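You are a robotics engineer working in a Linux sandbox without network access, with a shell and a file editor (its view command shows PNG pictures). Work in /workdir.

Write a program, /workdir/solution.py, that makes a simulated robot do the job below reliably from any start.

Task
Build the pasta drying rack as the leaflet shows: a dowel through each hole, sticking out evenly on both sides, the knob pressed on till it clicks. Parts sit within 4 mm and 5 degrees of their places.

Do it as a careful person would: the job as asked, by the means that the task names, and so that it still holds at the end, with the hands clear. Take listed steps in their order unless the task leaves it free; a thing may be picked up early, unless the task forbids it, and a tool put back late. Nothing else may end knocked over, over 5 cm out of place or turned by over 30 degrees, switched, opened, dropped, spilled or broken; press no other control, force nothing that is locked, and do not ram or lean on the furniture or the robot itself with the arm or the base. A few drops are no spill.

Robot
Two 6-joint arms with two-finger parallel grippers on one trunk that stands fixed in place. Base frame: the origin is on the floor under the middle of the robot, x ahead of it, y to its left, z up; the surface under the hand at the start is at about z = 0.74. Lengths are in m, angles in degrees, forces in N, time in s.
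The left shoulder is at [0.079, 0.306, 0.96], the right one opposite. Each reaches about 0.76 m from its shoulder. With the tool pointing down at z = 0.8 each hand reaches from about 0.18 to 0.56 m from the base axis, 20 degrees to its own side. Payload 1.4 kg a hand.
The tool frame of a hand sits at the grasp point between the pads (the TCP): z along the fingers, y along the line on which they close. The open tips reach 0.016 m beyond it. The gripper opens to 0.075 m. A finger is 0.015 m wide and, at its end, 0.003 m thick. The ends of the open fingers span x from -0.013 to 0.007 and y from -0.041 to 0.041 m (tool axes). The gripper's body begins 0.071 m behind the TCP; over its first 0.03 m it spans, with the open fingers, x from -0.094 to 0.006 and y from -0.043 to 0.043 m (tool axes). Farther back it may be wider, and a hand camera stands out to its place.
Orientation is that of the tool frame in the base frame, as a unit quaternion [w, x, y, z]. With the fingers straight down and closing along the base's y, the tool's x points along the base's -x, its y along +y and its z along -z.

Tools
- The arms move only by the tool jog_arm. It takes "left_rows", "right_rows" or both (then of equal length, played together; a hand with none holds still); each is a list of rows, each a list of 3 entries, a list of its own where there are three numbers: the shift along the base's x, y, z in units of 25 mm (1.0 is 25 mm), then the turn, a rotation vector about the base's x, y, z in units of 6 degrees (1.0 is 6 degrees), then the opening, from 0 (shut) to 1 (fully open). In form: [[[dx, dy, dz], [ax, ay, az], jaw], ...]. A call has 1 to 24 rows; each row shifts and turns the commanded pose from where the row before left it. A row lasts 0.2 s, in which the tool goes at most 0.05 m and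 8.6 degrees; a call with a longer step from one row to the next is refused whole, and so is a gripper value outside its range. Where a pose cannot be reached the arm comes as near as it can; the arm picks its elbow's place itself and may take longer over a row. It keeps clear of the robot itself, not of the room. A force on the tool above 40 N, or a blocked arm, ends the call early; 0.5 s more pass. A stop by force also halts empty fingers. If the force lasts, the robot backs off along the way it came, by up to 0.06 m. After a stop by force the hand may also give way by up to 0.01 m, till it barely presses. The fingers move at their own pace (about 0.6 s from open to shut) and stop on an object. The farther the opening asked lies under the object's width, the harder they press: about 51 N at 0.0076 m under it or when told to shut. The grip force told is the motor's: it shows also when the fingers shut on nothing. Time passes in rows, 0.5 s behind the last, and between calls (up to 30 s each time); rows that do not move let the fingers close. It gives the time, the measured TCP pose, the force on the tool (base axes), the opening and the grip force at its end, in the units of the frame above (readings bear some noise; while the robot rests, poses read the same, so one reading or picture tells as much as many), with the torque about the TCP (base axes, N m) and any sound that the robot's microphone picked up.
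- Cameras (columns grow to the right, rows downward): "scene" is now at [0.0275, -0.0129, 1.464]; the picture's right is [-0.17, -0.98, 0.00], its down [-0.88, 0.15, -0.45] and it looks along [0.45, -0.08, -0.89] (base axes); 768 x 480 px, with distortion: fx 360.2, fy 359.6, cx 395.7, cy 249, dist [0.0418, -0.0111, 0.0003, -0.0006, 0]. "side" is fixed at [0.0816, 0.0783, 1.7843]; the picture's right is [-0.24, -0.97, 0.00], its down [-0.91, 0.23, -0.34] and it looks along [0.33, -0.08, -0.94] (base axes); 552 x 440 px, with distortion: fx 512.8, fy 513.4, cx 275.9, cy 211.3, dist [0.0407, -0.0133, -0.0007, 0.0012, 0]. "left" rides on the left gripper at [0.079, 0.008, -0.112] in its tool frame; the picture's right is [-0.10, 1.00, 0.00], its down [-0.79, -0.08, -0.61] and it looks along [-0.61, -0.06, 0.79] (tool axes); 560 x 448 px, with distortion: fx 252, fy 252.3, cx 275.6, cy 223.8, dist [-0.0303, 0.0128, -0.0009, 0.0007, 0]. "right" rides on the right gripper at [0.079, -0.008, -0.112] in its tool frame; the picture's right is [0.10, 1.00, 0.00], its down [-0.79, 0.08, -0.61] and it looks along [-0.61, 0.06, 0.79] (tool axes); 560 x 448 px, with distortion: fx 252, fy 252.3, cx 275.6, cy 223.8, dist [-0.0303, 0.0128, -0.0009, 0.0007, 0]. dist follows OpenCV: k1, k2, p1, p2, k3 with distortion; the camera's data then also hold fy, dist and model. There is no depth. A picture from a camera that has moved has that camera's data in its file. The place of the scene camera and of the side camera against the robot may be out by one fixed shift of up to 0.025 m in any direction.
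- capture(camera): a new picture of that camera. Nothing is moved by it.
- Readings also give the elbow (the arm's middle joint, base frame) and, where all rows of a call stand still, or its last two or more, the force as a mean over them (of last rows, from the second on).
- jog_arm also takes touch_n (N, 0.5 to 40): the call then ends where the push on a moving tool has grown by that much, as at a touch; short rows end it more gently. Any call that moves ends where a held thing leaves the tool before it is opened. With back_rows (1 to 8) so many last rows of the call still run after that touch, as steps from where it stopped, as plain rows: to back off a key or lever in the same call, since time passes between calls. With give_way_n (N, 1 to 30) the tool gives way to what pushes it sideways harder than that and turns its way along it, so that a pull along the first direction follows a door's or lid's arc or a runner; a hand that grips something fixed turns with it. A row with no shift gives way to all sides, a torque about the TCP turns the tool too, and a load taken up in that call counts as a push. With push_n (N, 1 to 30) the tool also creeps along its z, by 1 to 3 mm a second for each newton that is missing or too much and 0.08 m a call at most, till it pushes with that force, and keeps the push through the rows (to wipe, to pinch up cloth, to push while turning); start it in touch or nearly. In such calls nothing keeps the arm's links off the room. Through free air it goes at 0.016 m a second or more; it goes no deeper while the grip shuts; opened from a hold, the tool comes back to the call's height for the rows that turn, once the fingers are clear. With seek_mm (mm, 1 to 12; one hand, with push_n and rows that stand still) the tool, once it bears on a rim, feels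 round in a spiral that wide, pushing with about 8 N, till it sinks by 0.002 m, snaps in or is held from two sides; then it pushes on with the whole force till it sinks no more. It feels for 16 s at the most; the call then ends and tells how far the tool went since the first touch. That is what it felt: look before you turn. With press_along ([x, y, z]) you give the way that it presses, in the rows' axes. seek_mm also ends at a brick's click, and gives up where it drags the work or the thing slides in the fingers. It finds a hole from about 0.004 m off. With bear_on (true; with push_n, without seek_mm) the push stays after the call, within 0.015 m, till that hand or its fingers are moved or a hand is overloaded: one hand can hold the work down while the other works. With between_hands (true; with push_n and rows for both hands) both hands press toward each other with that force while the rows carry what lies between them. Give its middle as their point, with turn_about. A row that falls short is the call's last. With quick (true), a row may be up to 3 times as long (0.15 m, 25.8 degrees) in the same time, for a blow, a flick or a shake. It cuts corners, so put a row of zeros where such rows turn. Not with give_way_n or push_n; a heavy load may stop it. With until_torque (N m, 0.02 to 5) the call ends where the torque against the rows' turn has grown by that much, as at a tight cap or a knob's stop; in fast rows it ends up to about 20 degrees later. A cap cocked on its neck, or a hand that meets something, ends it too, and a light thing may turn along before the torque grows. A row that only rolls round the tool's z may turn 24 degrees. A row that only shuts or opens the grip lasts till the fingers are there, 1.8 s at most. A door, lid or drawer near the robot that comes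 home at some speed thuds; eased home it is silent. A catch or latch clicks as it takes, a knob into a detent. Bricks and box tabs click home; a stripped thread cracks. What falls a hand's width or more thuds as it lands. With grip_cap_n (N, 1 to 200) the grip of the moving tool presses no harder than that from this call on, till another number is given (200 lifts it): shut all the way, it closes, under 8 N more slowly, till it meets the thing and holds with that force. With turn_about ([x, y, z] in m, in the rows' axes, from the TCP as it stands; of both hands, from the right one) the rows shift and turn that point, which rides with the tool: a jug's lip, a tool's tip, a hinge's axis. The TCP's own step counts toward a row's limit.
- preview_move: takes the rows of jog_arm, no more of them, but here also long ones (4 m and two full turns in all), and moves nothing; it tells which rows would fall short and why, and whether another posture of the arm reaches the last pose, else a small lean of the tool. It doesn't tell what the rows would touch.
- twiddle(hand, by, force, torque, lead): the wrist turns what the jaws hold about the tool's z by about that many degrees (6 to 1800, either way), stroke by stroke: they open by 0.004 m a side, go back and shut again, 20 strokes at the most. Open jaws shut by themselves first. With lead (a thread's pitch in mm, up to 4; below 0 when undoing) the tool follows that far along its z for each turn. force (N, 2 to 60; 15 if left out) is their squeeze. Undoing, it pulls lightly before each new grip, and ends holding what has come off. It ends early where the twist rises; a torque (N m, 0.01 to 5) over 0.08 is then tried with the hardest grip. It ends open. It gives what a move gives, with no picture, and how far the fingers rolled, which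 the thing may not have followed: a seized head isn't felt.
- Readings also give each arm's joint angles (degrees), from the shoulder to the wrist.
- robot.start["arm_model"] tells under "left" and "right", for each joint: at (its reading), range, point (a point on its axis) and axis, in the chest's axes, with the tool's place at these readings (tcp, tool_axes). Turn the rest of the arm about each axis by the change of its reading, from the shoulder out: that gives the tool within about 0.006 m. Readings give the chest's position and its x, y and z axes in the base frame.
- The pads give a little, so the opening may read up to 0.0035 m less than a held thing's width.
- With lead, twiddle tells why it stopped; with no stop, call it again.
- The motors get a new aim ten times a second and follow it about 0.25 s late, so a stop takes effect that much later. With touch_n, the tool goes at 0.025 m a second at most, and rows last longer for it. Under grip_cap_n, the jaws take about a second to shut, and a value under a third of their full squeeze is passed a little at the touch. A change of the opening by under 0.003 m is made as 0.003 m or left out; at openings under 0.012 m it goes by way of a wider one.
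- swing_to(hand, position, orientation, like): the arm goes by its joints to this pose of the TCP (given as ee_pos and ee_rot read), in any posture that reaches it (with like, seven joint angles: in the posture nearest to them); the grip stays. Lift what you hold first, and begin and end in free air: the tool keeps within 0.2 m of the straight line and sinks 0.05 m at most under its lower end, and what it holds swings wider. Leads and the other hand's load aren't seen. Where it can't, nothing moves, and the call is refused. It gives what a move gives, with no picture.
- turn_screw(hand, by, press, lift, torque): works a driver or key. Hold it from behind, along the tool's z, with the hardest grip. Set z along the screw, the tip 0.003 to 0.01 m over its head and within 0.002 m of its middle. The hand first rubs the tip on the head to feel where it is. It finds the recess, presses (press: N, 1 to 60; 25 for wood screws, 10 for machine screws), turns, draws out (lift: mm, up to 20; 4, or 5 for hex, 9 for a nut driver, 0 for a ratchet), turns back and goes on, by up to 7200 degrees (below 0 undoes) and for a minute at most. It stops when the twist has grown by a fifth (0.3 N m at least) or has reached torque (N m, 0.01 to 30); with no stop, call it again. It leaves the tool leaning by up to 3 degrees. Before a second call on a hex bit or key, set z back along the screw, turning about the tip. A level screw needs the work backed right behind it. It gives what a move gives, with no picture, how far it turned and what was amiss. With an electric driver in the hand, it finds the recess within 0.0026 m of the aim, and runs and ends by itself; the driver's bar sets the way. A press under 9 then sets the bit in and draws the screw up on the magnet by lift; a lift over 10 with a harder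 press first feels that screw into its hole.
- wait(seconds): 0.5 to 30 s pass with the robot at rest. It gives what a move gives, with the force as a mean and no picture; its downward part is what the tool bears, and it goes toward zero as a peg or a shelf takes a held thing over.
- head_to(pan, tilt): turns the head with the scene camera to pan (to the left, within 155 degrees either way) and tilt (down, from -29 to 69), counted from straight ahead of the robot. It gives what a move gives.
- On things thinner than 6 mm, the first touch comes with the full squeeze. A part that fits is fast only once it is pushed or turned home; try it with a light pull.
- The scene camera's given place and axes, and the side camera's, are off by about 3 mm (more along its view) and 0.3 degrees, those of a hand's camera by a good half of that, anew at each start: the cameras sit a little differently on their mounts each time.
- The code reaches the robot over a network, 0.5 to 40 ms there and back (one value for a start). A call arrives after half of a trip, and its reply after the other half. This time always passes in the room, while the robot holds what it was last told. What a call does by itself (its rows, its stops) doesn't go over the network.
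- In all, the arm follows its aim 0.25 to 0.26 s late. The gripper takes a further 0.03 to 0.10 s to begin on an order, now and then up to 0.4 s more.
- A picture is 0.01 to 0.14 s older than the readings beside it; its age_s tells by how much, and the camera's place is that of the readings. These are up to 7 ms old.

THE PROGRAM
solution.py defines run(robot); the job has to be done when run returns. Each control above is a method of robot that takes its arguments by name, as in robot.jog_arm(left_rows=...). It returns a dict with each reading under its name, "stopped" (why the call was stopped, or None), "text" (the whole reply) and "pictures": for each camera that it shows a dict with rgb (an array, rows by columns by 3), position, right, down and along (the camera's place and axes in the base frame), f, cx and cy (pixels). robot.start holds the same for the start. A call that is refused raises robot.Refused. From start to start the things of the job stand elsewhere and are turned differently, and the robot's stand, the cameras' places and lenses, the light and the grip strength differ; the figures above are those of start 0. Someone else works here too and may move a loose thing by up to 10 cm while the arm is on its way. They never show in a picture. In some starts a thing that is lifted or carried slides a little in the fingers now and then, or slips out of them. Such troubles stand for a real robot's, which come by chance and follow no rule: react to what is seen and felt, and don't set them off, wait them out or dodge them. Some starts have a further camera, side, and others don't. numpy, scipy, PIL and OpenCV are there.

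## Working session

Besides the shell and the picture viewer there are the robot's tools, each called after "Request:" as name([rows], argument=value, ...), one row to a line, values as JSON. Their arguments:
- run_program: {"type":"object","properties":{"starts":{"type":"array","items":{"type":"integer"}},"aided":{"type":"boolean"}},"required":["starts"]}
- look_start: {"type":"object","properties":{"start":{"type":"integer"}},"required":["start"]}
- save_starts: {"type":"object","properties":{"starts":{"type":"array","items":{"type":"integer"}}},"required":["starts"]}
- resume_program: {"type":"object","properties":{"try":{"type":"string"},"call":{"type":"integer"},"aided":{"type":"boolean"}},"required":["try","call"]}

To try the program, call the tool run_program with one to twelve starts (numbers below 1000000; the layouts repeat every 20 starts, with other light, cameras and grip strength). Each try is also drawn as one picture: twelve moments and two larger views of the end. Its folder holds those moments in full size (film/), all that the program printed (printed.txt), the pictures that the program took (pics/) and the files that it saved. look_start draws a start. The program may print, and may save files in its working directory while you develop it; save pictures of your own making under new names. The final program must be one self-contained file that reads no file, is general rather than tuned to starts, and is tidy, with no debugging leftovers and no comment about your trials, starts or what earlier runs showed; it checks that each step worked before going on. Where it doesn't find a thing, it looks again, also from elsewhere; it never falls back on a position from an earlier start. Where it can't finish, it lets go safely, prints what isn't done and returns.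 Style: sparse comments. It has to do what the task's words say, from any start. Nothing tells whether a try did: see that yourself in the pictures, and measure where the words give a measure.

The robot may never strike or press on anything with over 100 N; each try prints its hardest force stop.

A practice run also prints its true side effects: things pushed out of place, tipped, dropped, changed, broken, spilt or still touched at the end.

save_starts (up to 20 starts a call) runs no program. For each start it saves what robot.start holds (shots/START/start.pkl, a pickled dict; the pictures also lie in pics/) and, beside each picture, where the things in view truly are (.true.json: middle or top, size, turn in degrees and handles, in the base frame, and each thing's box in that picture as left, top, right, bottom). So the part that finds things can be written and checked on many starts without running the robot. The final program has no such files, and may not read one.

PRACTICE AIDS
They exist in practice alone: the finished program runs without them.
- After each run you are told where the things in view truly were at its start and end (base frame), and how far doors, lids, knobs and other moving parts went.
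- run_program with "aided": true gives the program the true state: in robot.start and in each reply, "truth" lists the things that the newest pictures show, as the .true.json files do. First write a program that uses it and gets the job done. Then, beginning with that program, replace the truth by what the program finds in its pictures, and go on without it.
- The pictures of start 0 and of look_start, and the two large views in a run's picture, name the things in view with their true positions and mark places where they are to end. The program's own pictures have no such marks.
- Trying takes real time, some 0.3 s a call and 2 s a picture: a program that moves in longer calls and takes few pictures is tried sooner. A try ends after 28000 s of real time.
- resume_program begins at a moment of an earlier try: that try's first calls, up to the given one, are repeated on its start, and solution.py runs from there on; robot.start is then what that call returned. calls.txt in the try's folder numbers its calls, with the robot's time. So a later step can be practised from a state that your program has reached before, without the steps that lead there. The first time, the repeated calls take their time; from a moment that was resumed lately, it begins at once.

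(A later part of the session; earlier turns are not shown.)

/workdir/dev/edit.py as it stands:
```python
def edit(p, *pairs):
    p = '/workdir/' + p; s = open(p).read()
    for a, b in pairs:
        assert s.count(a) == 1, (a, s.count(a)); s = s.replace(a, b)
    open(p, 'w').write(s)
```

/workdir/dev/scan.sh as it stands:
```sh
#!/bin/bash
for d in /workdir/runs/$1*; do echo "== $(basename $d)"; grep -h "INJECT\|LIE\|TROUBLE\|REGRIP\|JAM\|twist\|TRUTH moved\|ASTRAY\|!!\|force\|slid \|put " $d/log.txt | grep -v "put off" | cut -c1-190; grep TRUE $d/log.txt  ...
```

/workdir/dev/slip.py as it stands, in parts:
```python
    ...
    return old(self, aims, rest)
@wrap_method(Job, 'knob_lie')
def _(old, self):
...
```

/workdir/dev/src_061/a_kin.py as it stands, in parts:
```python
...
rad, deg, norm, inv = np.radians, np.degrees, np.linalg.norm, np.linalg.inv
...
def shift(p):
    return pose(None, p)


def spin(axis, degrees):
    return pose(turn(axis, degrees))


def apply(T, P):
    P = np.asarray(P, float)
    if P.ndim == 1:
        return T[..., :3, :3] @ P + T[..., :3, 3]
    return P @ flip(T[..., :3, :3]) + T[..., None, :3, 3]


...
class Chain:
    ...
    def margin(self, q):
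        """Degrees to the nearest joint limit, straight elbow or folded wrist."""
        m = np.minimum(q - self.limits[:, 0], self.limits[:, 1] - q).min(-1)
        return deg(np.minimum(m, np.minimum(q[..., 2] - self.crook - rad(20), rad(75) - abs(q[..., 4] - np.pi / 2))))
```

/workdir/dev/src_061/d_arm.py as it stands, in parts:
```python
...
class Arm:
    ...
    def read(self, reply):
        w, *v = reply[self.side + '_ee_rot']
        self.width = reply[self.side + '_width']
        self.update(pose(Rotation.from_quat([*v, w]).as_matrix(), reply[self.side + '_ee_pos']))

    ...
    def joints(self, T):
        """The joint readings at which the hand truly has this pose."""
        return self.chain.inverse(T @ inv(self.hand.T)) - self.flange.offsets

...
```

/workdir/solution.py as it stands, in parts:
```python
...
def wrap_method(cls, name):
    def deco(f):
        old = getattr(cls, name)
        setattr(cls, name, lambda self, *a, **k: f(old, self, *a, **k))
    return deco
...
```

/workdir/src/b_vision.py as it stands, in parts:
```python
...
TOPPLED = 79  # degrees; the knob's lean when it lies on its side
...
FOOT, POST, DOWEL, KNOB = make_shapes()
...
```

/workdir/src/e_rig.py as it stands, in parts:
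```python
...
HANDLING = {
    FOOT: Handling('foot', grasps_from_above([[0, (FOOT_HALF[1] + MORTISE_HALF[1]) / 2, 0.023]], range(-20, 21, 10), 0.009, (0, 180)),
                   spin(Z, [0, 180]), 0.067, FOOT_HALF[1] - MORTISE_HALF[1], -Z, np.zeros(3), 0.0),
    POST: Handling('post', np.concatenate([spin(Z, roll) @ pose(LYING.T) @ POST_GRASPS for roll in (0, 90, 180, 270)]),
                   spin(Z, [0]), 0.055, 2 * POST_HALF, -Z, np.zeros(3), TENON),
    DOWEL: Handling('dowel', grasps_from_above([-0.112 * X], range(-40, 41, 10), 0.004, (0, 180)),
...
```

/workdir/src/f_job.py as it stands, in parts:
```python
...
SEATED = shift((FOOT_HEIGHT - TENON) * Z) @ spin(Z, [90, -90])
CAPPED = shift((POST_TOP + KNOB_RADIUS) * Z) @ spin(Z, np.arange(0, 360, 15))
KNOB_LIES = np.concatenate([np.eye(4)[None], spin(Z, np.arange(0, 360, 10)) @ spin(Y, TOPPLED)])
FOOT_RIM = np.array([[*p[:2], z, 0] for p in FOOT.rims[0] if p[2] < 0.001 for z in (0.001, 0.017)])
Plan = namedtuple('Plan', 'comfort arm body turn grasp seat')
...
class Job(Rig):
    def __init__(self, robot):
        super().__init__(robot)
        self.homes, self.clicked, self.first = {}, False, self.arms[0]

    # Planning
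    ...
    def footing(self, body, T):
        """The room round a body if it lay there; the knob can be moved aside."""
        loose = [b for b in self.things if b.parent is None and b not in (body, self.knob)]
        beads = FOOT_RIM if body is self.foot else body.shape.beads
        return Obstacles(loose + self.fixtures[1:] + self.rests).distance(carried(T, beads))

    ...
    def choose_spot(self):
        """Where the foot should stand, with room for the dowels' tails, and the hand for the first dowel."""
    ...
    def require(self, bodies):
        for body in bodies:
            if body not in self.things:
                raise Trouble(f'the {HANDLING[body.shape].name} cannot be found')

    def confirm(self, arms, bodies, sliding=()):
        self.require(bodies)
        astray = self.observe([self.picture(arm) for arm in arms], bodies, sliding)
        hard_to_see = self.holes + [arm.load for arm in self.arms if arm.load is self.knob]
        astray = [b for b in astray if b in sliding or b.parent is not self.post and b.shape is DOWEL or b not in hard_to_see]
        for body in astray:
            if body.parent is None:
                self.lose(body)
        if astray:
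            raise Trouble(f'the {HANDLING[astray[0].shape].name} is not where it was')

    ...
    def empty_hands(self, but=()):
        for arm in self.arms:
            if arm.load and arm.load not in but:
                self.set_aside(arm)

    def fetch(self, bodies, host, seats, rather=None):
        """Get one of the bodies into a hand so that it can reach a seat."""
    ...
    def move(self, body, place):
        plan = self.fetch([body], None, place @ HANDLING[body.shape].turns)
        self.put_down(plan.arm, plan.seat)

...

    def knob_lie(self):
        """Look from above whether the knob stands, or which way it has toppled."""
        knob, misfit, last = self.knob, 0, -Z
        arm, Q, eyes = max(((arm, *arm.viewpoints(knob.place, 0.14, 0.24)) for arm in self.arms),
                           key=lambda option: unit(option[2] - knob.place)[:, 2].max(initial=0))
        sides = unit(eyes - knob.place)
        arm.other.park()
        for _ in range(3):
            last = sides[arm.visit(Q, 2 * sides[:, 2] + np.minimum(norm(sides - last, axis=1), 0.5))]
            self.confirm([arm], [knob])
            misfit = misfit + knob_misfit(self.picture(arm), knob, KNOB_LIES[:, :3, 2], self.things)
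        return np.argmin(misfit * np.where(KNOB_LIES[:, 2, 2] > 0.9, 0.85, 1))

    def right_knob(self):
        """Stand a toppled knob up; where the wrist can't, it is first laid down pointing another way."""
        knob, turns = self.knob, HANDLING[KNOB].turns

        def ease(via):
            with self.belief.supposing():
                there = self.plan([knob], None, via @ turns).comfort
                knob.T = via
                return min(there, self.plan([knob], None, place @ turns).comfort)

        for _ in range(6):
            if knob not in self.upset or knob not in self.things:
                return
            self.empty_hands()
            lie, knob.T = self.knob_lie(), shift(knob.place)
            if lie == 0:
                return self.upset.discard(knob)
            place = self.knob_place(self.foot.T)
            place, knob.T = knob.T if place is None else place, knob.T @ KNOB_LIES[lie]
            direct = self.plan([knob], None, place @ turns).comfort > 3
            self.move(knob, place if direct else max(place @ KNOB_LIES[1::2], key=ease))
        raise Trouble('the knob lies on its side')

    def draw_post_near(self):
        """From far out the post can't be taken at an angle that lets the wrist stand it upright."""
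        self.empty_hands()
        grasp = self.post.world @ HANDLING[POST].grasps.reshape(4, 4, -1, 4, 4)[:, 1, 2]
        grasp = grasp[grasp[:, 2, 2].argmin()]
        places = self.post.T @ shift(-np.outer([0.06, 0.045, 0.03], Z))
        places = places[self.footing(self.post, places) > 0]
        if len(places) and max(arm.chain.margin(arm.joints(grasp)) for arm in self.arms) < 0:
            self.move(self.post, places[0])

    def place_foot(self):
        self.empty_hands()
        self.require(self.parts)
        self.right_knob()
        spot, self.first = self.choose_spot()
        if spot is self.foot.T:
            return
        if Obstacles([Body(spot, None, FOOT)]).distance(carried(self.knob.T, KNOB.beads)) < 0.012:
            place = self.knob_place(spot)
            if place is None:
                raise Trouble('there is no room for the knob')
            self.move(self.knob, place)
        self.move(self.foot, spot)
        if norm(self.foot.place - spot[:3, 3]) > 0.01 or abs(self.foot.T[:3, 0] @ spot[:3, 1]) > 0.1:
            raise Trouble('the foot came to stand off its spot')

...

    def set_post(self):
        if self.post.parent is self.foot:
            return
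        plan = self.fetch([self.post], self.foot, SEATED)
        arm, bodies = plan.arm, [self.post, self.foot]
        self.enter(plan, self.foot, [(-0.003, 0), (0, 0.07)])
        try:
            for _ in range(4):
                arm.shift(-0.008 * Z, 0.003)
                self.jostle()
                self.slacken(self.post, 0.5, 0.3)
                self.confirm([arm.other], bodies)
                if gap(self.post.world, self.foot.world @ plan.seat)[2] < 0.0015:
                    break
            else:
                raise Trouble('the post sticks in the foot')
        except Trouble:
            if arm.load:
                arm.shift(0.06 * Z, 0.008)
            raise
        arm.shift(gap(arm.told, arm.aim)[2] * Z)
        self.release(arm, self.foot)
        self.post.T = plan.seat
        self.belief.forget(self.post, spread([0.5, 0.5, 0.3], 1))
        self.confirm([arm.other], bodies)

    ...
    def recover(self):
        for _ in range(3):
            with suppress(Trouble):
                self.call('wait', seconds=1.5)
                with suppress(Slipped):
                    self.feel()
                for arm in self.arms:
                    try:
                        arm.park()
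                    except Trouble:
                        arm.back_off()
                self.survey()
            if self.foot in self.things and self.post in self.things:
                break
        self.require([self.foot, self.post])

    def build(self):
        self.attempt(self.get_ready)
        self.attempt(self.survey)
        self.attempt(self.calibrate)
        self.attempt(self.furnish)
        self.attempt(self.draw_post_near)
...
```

```bash
cd /workdir; cp -r src dev/src_064; cp dev/src_061/b_vision.py dev/src_061/e_rig.py src/; cat > /tmp/e.py <<'EOF'
exec(open('dev/edit.py').read())
s = open('src/f_job.py').read()
a, b = s.index('    def knob_lie(self):'), s.index('    def draw_post_near(self):')
s = s[:a] + s[b:]
s = s.replace('        self.right_knob()\n', '')
s = s.replace('KNOB_LIES = np.concatenate([np.eye(4)[None], spin(Z, np.arange(0, 360, 10)) @ spin(Y, TOPPLED)])\n', '')
open('src/f_job.py', 'w').write(s)
edit('src/f_job.py',
("""        hard_to_see = self.holes + [arm.load for arm in self.arms if arm.load is self.knob]
        astray = [b for b in astray if b in sliding or b.parent is not self.post and b.shape is DOWEL or b not in hard_to_see]
""",
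"""        half_hidden = [b for b in bodies if b.parent is (self.post if b.shape is DOWEL else b.parent and b is self.knob)]
        astray = [b for b in astray if b in sliding or b not in half_hidden]
"""))
EOF
python /tmp/e.py; sed -n 1,131p src/a_kin.py
```

```text
"""Builds the pasta drying rack: one hand carries each part while the other hand's camera guides it in."""
from collections import namedtuple
from contextlib import contextmanager, suppress

import cv2
import numpy as np
from scipy.spatial.transform import Rotation

X, Y, Z = np.eye(3)
DOWN = np.diag([-1.0, 1.0, -1.0])
rad, deg, norm, inv = np.radians, np.degrees, np.linalg.norm, np.linalg.inv


# ---------------------------------------------------------------- poses and kinematics

def unit(v):
    return v / (norm(v, axis=-1, keepdims=True) + 1e-12)


def skew(v):
    return np.array([[0, -v[2], v[1]], [v[2], 0, -v[0]], [-v[1], v[0], 0]])


def rot(w):
    w = np.array(w, float)
    return Rotation.from_rotvec(w.reshape(-1, 3)).as_matrix().reshape(w.shape + (3,))


def rotvec(R):
    return Rotation.from_matrix(R.reshape(-1, 3, 3)).as_rotvec().reshape(R.shape[:-1])


def turn(axis, degrees):
    return rot(np.multiply.outer(rad(degrees), axis))


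def flip(R):
    return R.swapaxes(-1, -2)


def pose(R=None, p=(0, 0, 0)):
    R, p = np.eye(3) if R is None else R, np.asarray(p, float)
    T = np.zeros(np.broadcast_shapes(R.shape[:-2], p.shape[:-1]) + (4, 4))
    T[..., :3, :3], T[..., :3, 3], T[..., 3, 3] = R, p, 1
    return T


def shift(p):
    return pose(None, p)


def spin(axis, degrees):
    return pose(turn(axis, degrees))


def apply(T, P):
    P = np.asarray(P, float)
    if P.ndim == 1:
        return T[..., :3, :3] @ P + T[..., :3, 3]
    return P @ flip(T[..., :3, :3]) + T[..., None, :3, 3]


def frame(x, y, z, p):
    u, _, vt = np.linalg.svd(np.c_[x, y, z])
    return pose(u @ vt, p)


def nudge(T, d):
    """T shifted by d[:3] and turned about its own origin by d[3:], both in the parent's axes."""
    return pose(rot(d[..., 3:]) @ T[..., :3, :3], T[..., :3, 3] + d[..., :3])


def gap(A, B):
    """The nudge that takes B to A."""
    return np.concatenate([A[..., :3, 3] - B[..., :3, 3], rotvec(A[..., :3, :3] @ flip(B[..., :3, :3]))], -1)


def wrap(a):
    return (a + np.pi) % (2 * np.pi) - np.pi


class Chain:
    """Kinematics of one arm; its joints are numbered 0 to 5."""

    def __init__(self, model, chest):
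        j = [0, 1, 3, 4, 5, 6]
        self.q0, self.limits = rad(model['at'])[j], rad(model['range'])[j]
        self.points = np.array(model['point'])[j] + chest
        self.axes = unit(np.array(model['axis'])[j])
        self.tool = frame(*model['tool_axes'], np.array(model['tcp']) + chest)
        self.base, self.sign = self.points[0], np.sign(self.axes[0, 2])
        T, P, _ = self.forward(rad([0, 0, 90, 0, 90, 0]))
        self.shoulder = P[1] - self.base
        self.upper, self.fore = norm((P[2] - P[1])[::2]), norm((P[3] - P[2])[::2])
        self.crook = np.arctan2(*(P[3] - P[2])[::-2])
        self.link = P[4, 0] - P[3, 0]
        self.wrist = apply(inv(T), P[3] + self.link * X)

    def forward(self, q):
        """The tool's pose, and a point on each joint's axis with its direction."""
        T, P, A = shift(np.zeros(q.shape[:-1] + (3,))), [], []
        for j, (p, a) in enumerate(zip(self.points, self.axes)):
            P.append(apply(T, p))
            A.append(T[..., :3, :3] @ a)
            d, K = (q[..., j] - self.q0[j])[..., None, None], skew(a)
            R = np.eye(3) + np.sin(d) * K + (1 - np.cos(d)) * (K @ K)
            T = T @ pose(R, p - R @ p)
        return T @ self.tool, np.stack(P, -2), np.stack(A, -2)

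    def jacobian(self, q):
        T, P, A = self.forward(q)
        return flip(np.concatenate([np.cross(A, T[..., None, :3, 3] - P), A], -1))

    def inverse(self, T):
        x, y, z = np.moveaxis(apply(T, self.wrist) - self.base, -1, 0)
        yaw = np.arctan2(y, x)
        R = turn(Z, -deg(yaw)) @ T[..., :3, :3]
        pitch, lean = np.arctan2(-R[..., 2, 2], R[..., 0, 2]), np.arcsin(np.clip(R[..., 1, 2], -1, 1))
        rest = flip(turn(Y, deg(pitch)) @ turn(Z, deg(lean))) @ R
        r = np.hypot(x, y) - self.link * np.cos(pitch) - self.shoulder[0]
        h = z + self.link * np.sin(pitch) - self.shoulder[2]
        bend = np.arccos(np.clip((r * r + h * h - self.upper ** 2 - self.fore ** 2) / (2 * self.upper * self.fore), -1, 1))
        q1 = np.arctan2(r, h) - np.arctan2(self.fore * np.sin(bend), self.upper + self.fore * np.cos(bend))
        q2 = bend + self.crook
        return np.stack([self.sign * yaw, q1, q2, wrap(pitch - q1 - q2 + np.pi / 2), np.pi / 2 - self.sign * lean,
                         self.sign * np.arctan2(rest[..., 1, 0], -rest[..., 2, 0])], -1)

    def margin(self, q):
        """Degrees to the nearest joint limit, straight elbow or folded wrist."""
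        m = np.minimum(q - self.limits[:, 0], self.limits[:, 1] - q).min(-1)
        return deg(np.minimum(m, np.minimum(q[..., 2] - self.crook - rad(20), rad(75) - abs(q[..., 4] - np.pi / 2))))
```

```bash
cd /workdir; cat > /tmp/e.py <<'EOF'
exec(open('dev/edit.py').read())
edit('src/f_job.py',
("""        half_hidden = [b for b in bodies if b.parent is (self.post if b.shape is DOWEL else b.parent and b is self.knob)]
        astray = [b for b in astray if b in sliding or b not in half_hidden]
""",
"""        hard_to_see = [d for d in self.dowels if d.parent is self.post] + [a.load for a in self.arms if a.load is self.knob]
        astray = [b for b in astray if b in sliding or b not in hard_to_see]
"""),
("""        self.homes, self.clicked, self.first = {}, False, self.arms[0]
""", """        self.homes, self.laid_out, self.clicked, self.first = {}, {}, False, self.arms[0]
"""),
("""        self.empty_hands()
        grasp = self.post.world @ HANDLING[POST].grasps.reshape(4, 4, -1, 4, 4)[:, 1, 2]
        grasp = grasp[grasp[:, 2, 2].argmin()]
        places = self.post.T @ shift(-np.outer([0.06, 0.045, 0.03], Z))
        places = places[self.footing(self.post, places) > 0]
        if len(places) and max(arm.chain.margin(arm.joints(grasp)) for arm in self.arms) < 0:
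            self.move(self.post, places[0])
""", """        self.empty_hands()
        for _ in range(3):
            self.require([self.post])
            grasp = self.post.world @ HANDLING[POST].grasps.reshape(4, 4, -1, 4, 4)[:, 1, 2]
            grasp = grasp[grasp[:, 2, 2].argmin()]
            places = self.post.T @ shift(-np.outer([0.06, 0.045, 0.03], Z))
            places = places[self.footing(self.post, places) > 0]
            if len(places) == 0 or max(arm.chain.margin(arm.joints(grasp)) for arm in self.arms) >= 0:
                return
            self.move(self.post, places[0])
"""),
("""        spot, self.first = self.choose_spot()
        if spot is self.foot.T:
""", """        spot, self.first = self.choose_spot()
        self.laid_out = {self.foot: spot, self.post: self.post.T}
        if spot is self.foot.T:
"""),
("""        plan = self.fetch([self.post], self.foot, SEATED)
""", """        self.require([self.foot, self.post])
        if self.strayed(self.foot):
            self.place_foot()
        if self.strayed(self.post) and self.plan([self.post], self.foot, SEATED).comfort < 3:
            self.move(self.post, self.laid_out[self.post])
        plan = self.fetch([self.post], self.foot, SEATED)
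"""),
("""    def set_post(self):
""", """    def strayed(self, body):
        ends = np.array([0 * Z, 0.14 * Z])
        return body.parent is None and norm(apply(body.T, ends) - apply(self.laid_out[body], ends), axis=1).max() > 0.02

    def set_post(self):
"""))
EOF
python /tmp/e.py; sed -n 1,75p src/b_vision.py; cat src/c_find.py
```

```text
# ---------------------------------------------------------------- parts and their edges

TABLE = 0.74
FOOT_HALF, FOOT_HEIGHT, MORTISE_HALF = (0.085, 0.065), 0.03, (0.0145, 0.0095)
POST_HALF, TENON, TENON_HALF, POST_TOP, PIN = 0.014, 0.022, 0.009, 0.272, 0.010
HOLES, HOLE_RADIUS = 0.084 + 0.024 * np.arange(8), 0.0054
DOWEL_HALF, DOWEL_RADIUS, KNOB_RADIUS = 0.14, 0.005, 0.016
KNOB_PROFILE = np.array([[8.9, 13.2, 14.9, 15.7, 14.6, 10.2, 4], [-16, -7, -3, 2, 8, 14, 17]]) / 1000  # radii, heights
WOOD, PALE, RED, DARK, LIGHT = range(5)


def edge_rows(P, T, N1, N2, colour, depth, weight):
    """One row per sample: point, tangent, the normals of both faces, colour, breadth of the faces, weight."""
    n = len(P)
    return np.hstack([np.broadcast_to(v, (n, 3)) for v in (P, T, N1, N2)] + [np.tile([colour, depth, weight], (n, 1))])


def line(a, b, N1, N2, colour, depth, step, weight=1.0):
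    a, b = np.asarray(a, float), np.asarray(b, float)
    n = max(3, int(norm(b - a) / step))
    s = np.linspace(0.002, norm(b - a) - 0.002, n)[:, None]
    return edge_rows(a + unit(b - a) * s, unit(b - a), N1, N2, colour, depth, weight)


def ring(centre, normal, radius, colour, depth, inward=False, n=16):
    u = unit(np.cross(normal, X if abs(normal[0]) < 0.8 else Y))
    a = np.arange(n)[:, None] * 2 * np.pi / n
    out = np.cos(a) * u + np.sin(a) * np.cross(normal, u)
    return edge_rows(centre + radius * out, np.cross(normal, out), normal, -out if inward else out, colour, depth, 1.0)


def box_edges(lo, hi, step):
    rows, size = [], hi - lo
    for k in range(3):
        i, j = (k + 1) % 3, (k + 2) % 3
        for si in (-1, 1):
            for sj in (-1, 1):
                a = np.where(si * np.eye(3)[i] + sj * np.eye(3)[j] > 0, hi, lo)
                rows.append(line(a, a + size[k] * np.eye(3)[k], si * np.eye(3)[i], sj * np.eye(3)[j],
                                 WOOD, min(size[i], size[j]), step if size[k] > 0.05 else 0.004))
    return np.vstack(rows)


class Shape:
    """Fixed edges, boxes (lo, hi), rods (a, b, radius) and knobs (centre, radius); long parts have a spine."""

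    def __init__(self, rims=(), cuts=(), boxes=(), rods=(), balls=(), spine=None):
        self.rims, self.cuts, self.boxes, self.rods, self.balls, self.spine = rims, cuts, boxes, rods, balls, spine
        self.swell = 1.0 if rods else 0.5 if balls else 0.2
        self.solids = ([(lo, hi, 0.0) for lo, hi in boxes] + list(rods) + [(c, c, r) for c, r in balls])
        beads = []
        for lo, hi, r in self.solids:
            r, inset = r or 0.7 * min(hi - lo), 0 if r else min(hi - lo) / 2
            grid = [np.linspace(a + inset, b - inset, int((b - a - 2 * inset) / 0.024 + 1.9)) for a, b in zip(lo, hi)]
            beads += [[*p, r] for p in np.stack(np.meshgrid(*grid), -1).reshape(-1, 3)]
        self.beads = np.array(beads)

    def edges(self, eye, focal):
        """The samples that face the eye; columns 6 to 8 then point away from the material."""
        out = []
        for rows, cut in [(r, False) for r in self.rims] + [(r, True) for r in self.cuts]:
            v = eye - rows[:, :3]
            c1, c2 = (unit(v) * rows[:, 6:9]).sum(1), (unit(v) * rows[:, 9:12]).sum(1)
            rows, scale = rows.copy(), rows[:, 13] * focal / norm(v, axis=1)
            if cut:
                seen = c1 * scale > 2.0
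                rows[:, 6:9] = rows[:, 9:12]
            else:
                front, back = np.maximum(c1, c2) * scale, np.minimum(c1, c2) * scale
                seen = (front > 2.0) & ((back < 0.3) | (back > 3.0) & (rows[:, 12] == WOOD))
                rows[:, 14] *= np.where(back > 3.0, 0.6, np.where(np.minimum(abs(c1), abs(c2)) * scale < 3.5, 0.5, 1))
                rows[:, 6:9] += rows[:, 9:12]
            out.append(rows[seen])


# ---------------------------------------------------------------- finding parts on the table

CELL = 0.002
GRID = np.stack(np.meshgrid(np.arange(380) * CELL + 0.1, np.arange(600) * CELL - 0.6, indexing='ij'), -1)
LYING = np.array([[0, 0, 1], [0, -1, 0], [1, 0, 0.0]])
NEARBY = 0.035 * np.array([[x, y, 0] for x in range(-3, 4) for y in range(-3, 4) if x * x + y * y < 11])
LEAFLET_TOP, LEAFLET_LEAN = 1.005, 29


def plane(z):
    return np.dstack([GRID, np.full(GRID.shape[:2], z)])


def white_balance(pic):
    """The gains that give the table top its usual colour."""
    view = View(pic, Body(camera_pose(pic)), None)
    uv = view.project(plane(TABLE)[50:250:3, 100:500:3])
    rgb = view.sample(view.rgb, uv)[view.within(uv)]
    rgb = rgb[(rgb.max(1) > 110) & (rgb.max(1) < 250) & (rgb.max(1) < 1.33 * rgb.min(1))]
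    if len(rgb) < 200:
        return 1.0
    gain = np.array([205, 201, 184]) / np.median(rgb, 0)
    return gain * np.clip(gain[1], 0.9, 1.15) / gain[1]


def top_view(view, z, bodies=()):
    """The colour classes as seen from above at this height, and where neither arms nor the bodies hide them."""
    P, eye = plane(z), view.eye.place
    uv, coarse = view.project(P), P[::2, ::2].reshape(-1, 3)
    free = view.sees(coarse)
    for body in bodies:
        back = inv(body.world)
        free &= ~body.shape.hides(apply(back, eye), apply(back, coarse), 0.003)
    free = np.kron(free.reshape(P[::2, ::2].shape[:2]), np.ones((2, 2), bool))
    known = free & view.within(uv) & ((P - eye) @ view.eye.world[:3, 2] > 0.05)
    return view.sample(view.kinds, uv), known.astype(np.float32)


def outside(P, half, yaw):
    d = abs(P @ turn(Z, yaw)[:2, :2]) - half
    return norm(np.maximum(d, 0), axis=-1) + np.minimum(d.max(-1), 0)


def matches(inner, outer, known, half, border, yaws, count):
    """The best places (score, xy, yaw) for a rectangle of one class with a border of another on both sides."""
    def share(image, kernel, caution):
        kernel = (kernel / kernel.sum()).astype(np.float32)
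        part, seen = (cv2.filter2D(m, -1, kernel, borderType=cv2.BORDER_CONSTANT) for m in (image * known, known))
        return part / (seen + caution * (1 - seen))

    n = int((norm(half) + border[1]) / CELL) + 1
    P = np.stack(np.meshgrid(*[np.arange(-n, n + 1) * CELL] * 2, indexing='ij'), -1)
    best, angle = np.zeros(known.shape, np.float32), np.zeros(known.shape)
    for yaw in yaws:
        d = outside(P, half, yaw)
        side = (d > border[0]) & (d < border[1]) & (P @ turn(Z, yaw)[:2, 1] > 0)
        score = share(inner, ramp(-d, -CELL / 2, CELL / 2), 0.5) * share(outer, side, 0.1) * share(outer, side[::-1, ::-1], 0.1)
        angle[score > best], best = yaw, np.maximum(score, best)
    found = []
    for _ in range(count):
        k = np.unravel_index(best.argmax(), best.shape)
        found.append((float(best[k]), GRID[k], angle[k]))
        best[outside(GRID - GRID[k], np.multiply(half, 1.6), angle[k]) < 0.006] = 0
    return found


def guesses(view, shape, count, bodies):
    """Likely loose parts of this shape besides the known bodies; each guess lists the ways in which it may lie."""
    z, colour, half, border, step, least = {FOOT: (0.762, WOOD, FOOT_HALF, (0.014, 0.028), 5, 0.52),
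                                            POST: (0.758, WOOD, (0.136, POST_HALF), (0.008, 0.022), 2.5, 0.4),
                                            DOWEL: (0.757, PALE, (DOWEL_HALF, 0.004), (0.004, 0.012), 1.5, 0.4),
                                            KNOB: (0.756, RED, (0.011, 0.011), (0.01, 0.02), 180, 0.5)}[shape]
    kinds, known = top_view(view, z, bodies)
    inner, known = kinds[..., colour] * (1 - kinds[..., LIGHT]), known * (1 - kinds[..., DARK])
    outer = np.maximum(kinds[..., LIGHT], kinds[..., WOOD if shape is DOWEL else LIGHT])
    for score, xy, yaw in matches(inner, outer, known, half, border, np.arange(0, 180, step), count):
        T = pose(turn(Z, yaw), [*xy, {FOOT: TABLE, POST: TABLE + POST_HALF}.get(shape, z)])
        if score < least:
            return
        if shape is POST:
            yield [T @ spin(Z, end) @ pose(LYING) @ spin(Z, roll) @ shift(-s * Z)
                   for end in (0, 180) for roll in (0, 90) for s in (0.128, 0.144)]
        else:
            yield T @ shift(np.outer([0, -0.016, 0.016], X)) if shape is DOWEL else [T]


def find_leaflet(view):
    """The pose of the leaflet's foot line, from its upper edge."""
    kinds, known = top_view(view, LEAFLET_TOP)
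    known *= (abs(GRID[..., 1]) < 0.45) & (GRID[..., 0] > 0.5)
    paper = kinds[..., LIGHT] * view.sample(ramp(view.rgb.max(2), 125, 150), view.project(plane(LEAFLET_TOP)))
    score, xy, yaw = matches(paper, 1 - paper, known, (0.05, 0.21), (0.0, 0.02), np.arange(-6, 6.1), 1)[0]
    run = (LEAFLET_TOP - TABLE) * np.tan(rad(LEAFLET_LEAN))
    return score, pose(turn(Z, yaw), [*xy, TABLE]) @ shift((0.045 - run) * X)
```

```bash
cd /workdir; cat > /tmp/e.py <<'EOF'
exec(open('dev/edit.py').read())
edit('src/f_job.py',
("self.move(self.post, self.laid_out[self.post])", "self.move(self.post, self.laid_out[self.post] @ spin(Z, [0, 90, 180, 270]))"))
s = open('dev/slip.py').read(); s = s[:s.index("@wrap_method(Job, 'knob_lie')")]; open('dev/slip.py', 'w').write(s)
EOF
python /tmp/e.py; dev/mk.sh 'G.verbose=False' slip 'G.p=dict(foot=0,post=1,dowel=0,knob=0); G.stop=7'; tail -3 solution.py
```

```text
            log('INJECT failed'); return
    return old(self, aims, rest)
G.p=dict(foot=0,post=1,dowel=0,knob=0); G.stop=7
```

Request:
run_program(starts=[100], aided=true)

```text
start 100: the program ran to its end; ended at 202 s after 131 calls; force stops 0; side effects: none; picture: runs/065_start100/film.png
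truly, at the start (base frame, m): rack foot middle [0.379, -0.183, 0.755], turned -179.0 degrees; rack post middle [0.394, -0.006, 0.754], turned -82.0 degrees; long dowel middle [0.431, 0.195, 0.757], turned -5.0 degrees; long dowel middle [0.427, 0.155, 0.757], turned -5.0 degrees; long dowel middle [0.377, -0.31, 0.757], turned -7.0 degrees; long dowel middle [0.372, -0.35, 0.757], turned -7.0 degrees; long dowel middle [0.424, 0.115, 0.757], turned -5.0 degrees; long dowel middle [0.421, 0.077, 0.757], turned -5.0 degrees; long dowel middle [0.367, -0.39, 0.757], turned -7.0 degrees; long dowel middle [0.362, -0.428, 0.757], turned -7.0 degrees; red knob middle [0.277, -0.078, 0.756], turned -175.0 degrees; short peppermint stick middle [0.32, 0.412, 0.769], turned -90.0 degrees; gingerbread man middle [0.295, 0.468, 0.778], turned -90.0 degrees; short peppermint stick middle [0.37, 0.412, 0.769], turned -90.0 degrees; fir tree cookie middle [0.345, 0.468, 0.779], turned -90.0 degrees; surfboard cookie middle [0.395, 0.468, 0.783], turned -90.0 degrees
truly, at the end (base frame, m): rack foot middle [0.412, -0.152, 0.755], turned -136.0 degrees; rack post middle [0.412, -0.152, 0.889], turned -136.0 degrees; long dowel middle [0.431, 0.195, 0.757], turned -5.0 degrees; long dowel middle [0.427, 0.155, 0.757], turned -5.0 degrees; long dowel middle [0.377, -0.31, 0.757], turned -7.0 degrees; long dowel middle [0.372, -0.35, 0.757], turned -7.0 degrees; long dowel middle [0.424, 0.115, 0.757], turned -5.0 degrees; long dowel middle [0.421, 0.077, 0.757], turned -5.0 degrees; long dowel middle [0.367, -0.39, 0.757], turned -7.0 degrees; long dowel middle [0.362, -0.428, 0.757], turned -7.0 degrees; red knob middle [0.277, -0.078, 0.756], turned -175.0 degrees; dowel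 rest middle [0.37, -0.369, 0.748], turned -97.0 degrees; dowel rest middle [0.426, 0.136, 0.748], turned -95.0 degrees; leaflet middle [0.692, -0.081, 0.873], turned -90.0 degrees
Trying again because the post slipped out of the left hand.
```

```bash
cd /workdir; dev/scan.sh 065; tail -3 solution.py; ls runs | tail -3
```

```text
== 065_start100
 106.7  put f [ 420.06 -147.16  740.  ]
 115.8    TRUTH moved rack foot [ 379. -183.  755.] -179.0 -> [ 410. -150.  755.] -136.0 @ pic 16
 135.2 INJECT slip p [252.43  -7.57 806.21]
 138.5 TROUBLE the post slipped out of the left hand @ ['set_post:1738', 'enter:1645', 'go:1030', 'play:921', 'feel:1165']
 146.6    TRUTH moved rack post [394.  -6. 754.] -82.0 -> [380.  14. 754.] -80.0 @ pic 21
            log('INJECT failed'); return
    return old(self, aims, rest)
G.p=dict(foot=0,post=1,dowel=0,knob=0); G.stop=7
064_start78
064_start79
065_start100
```

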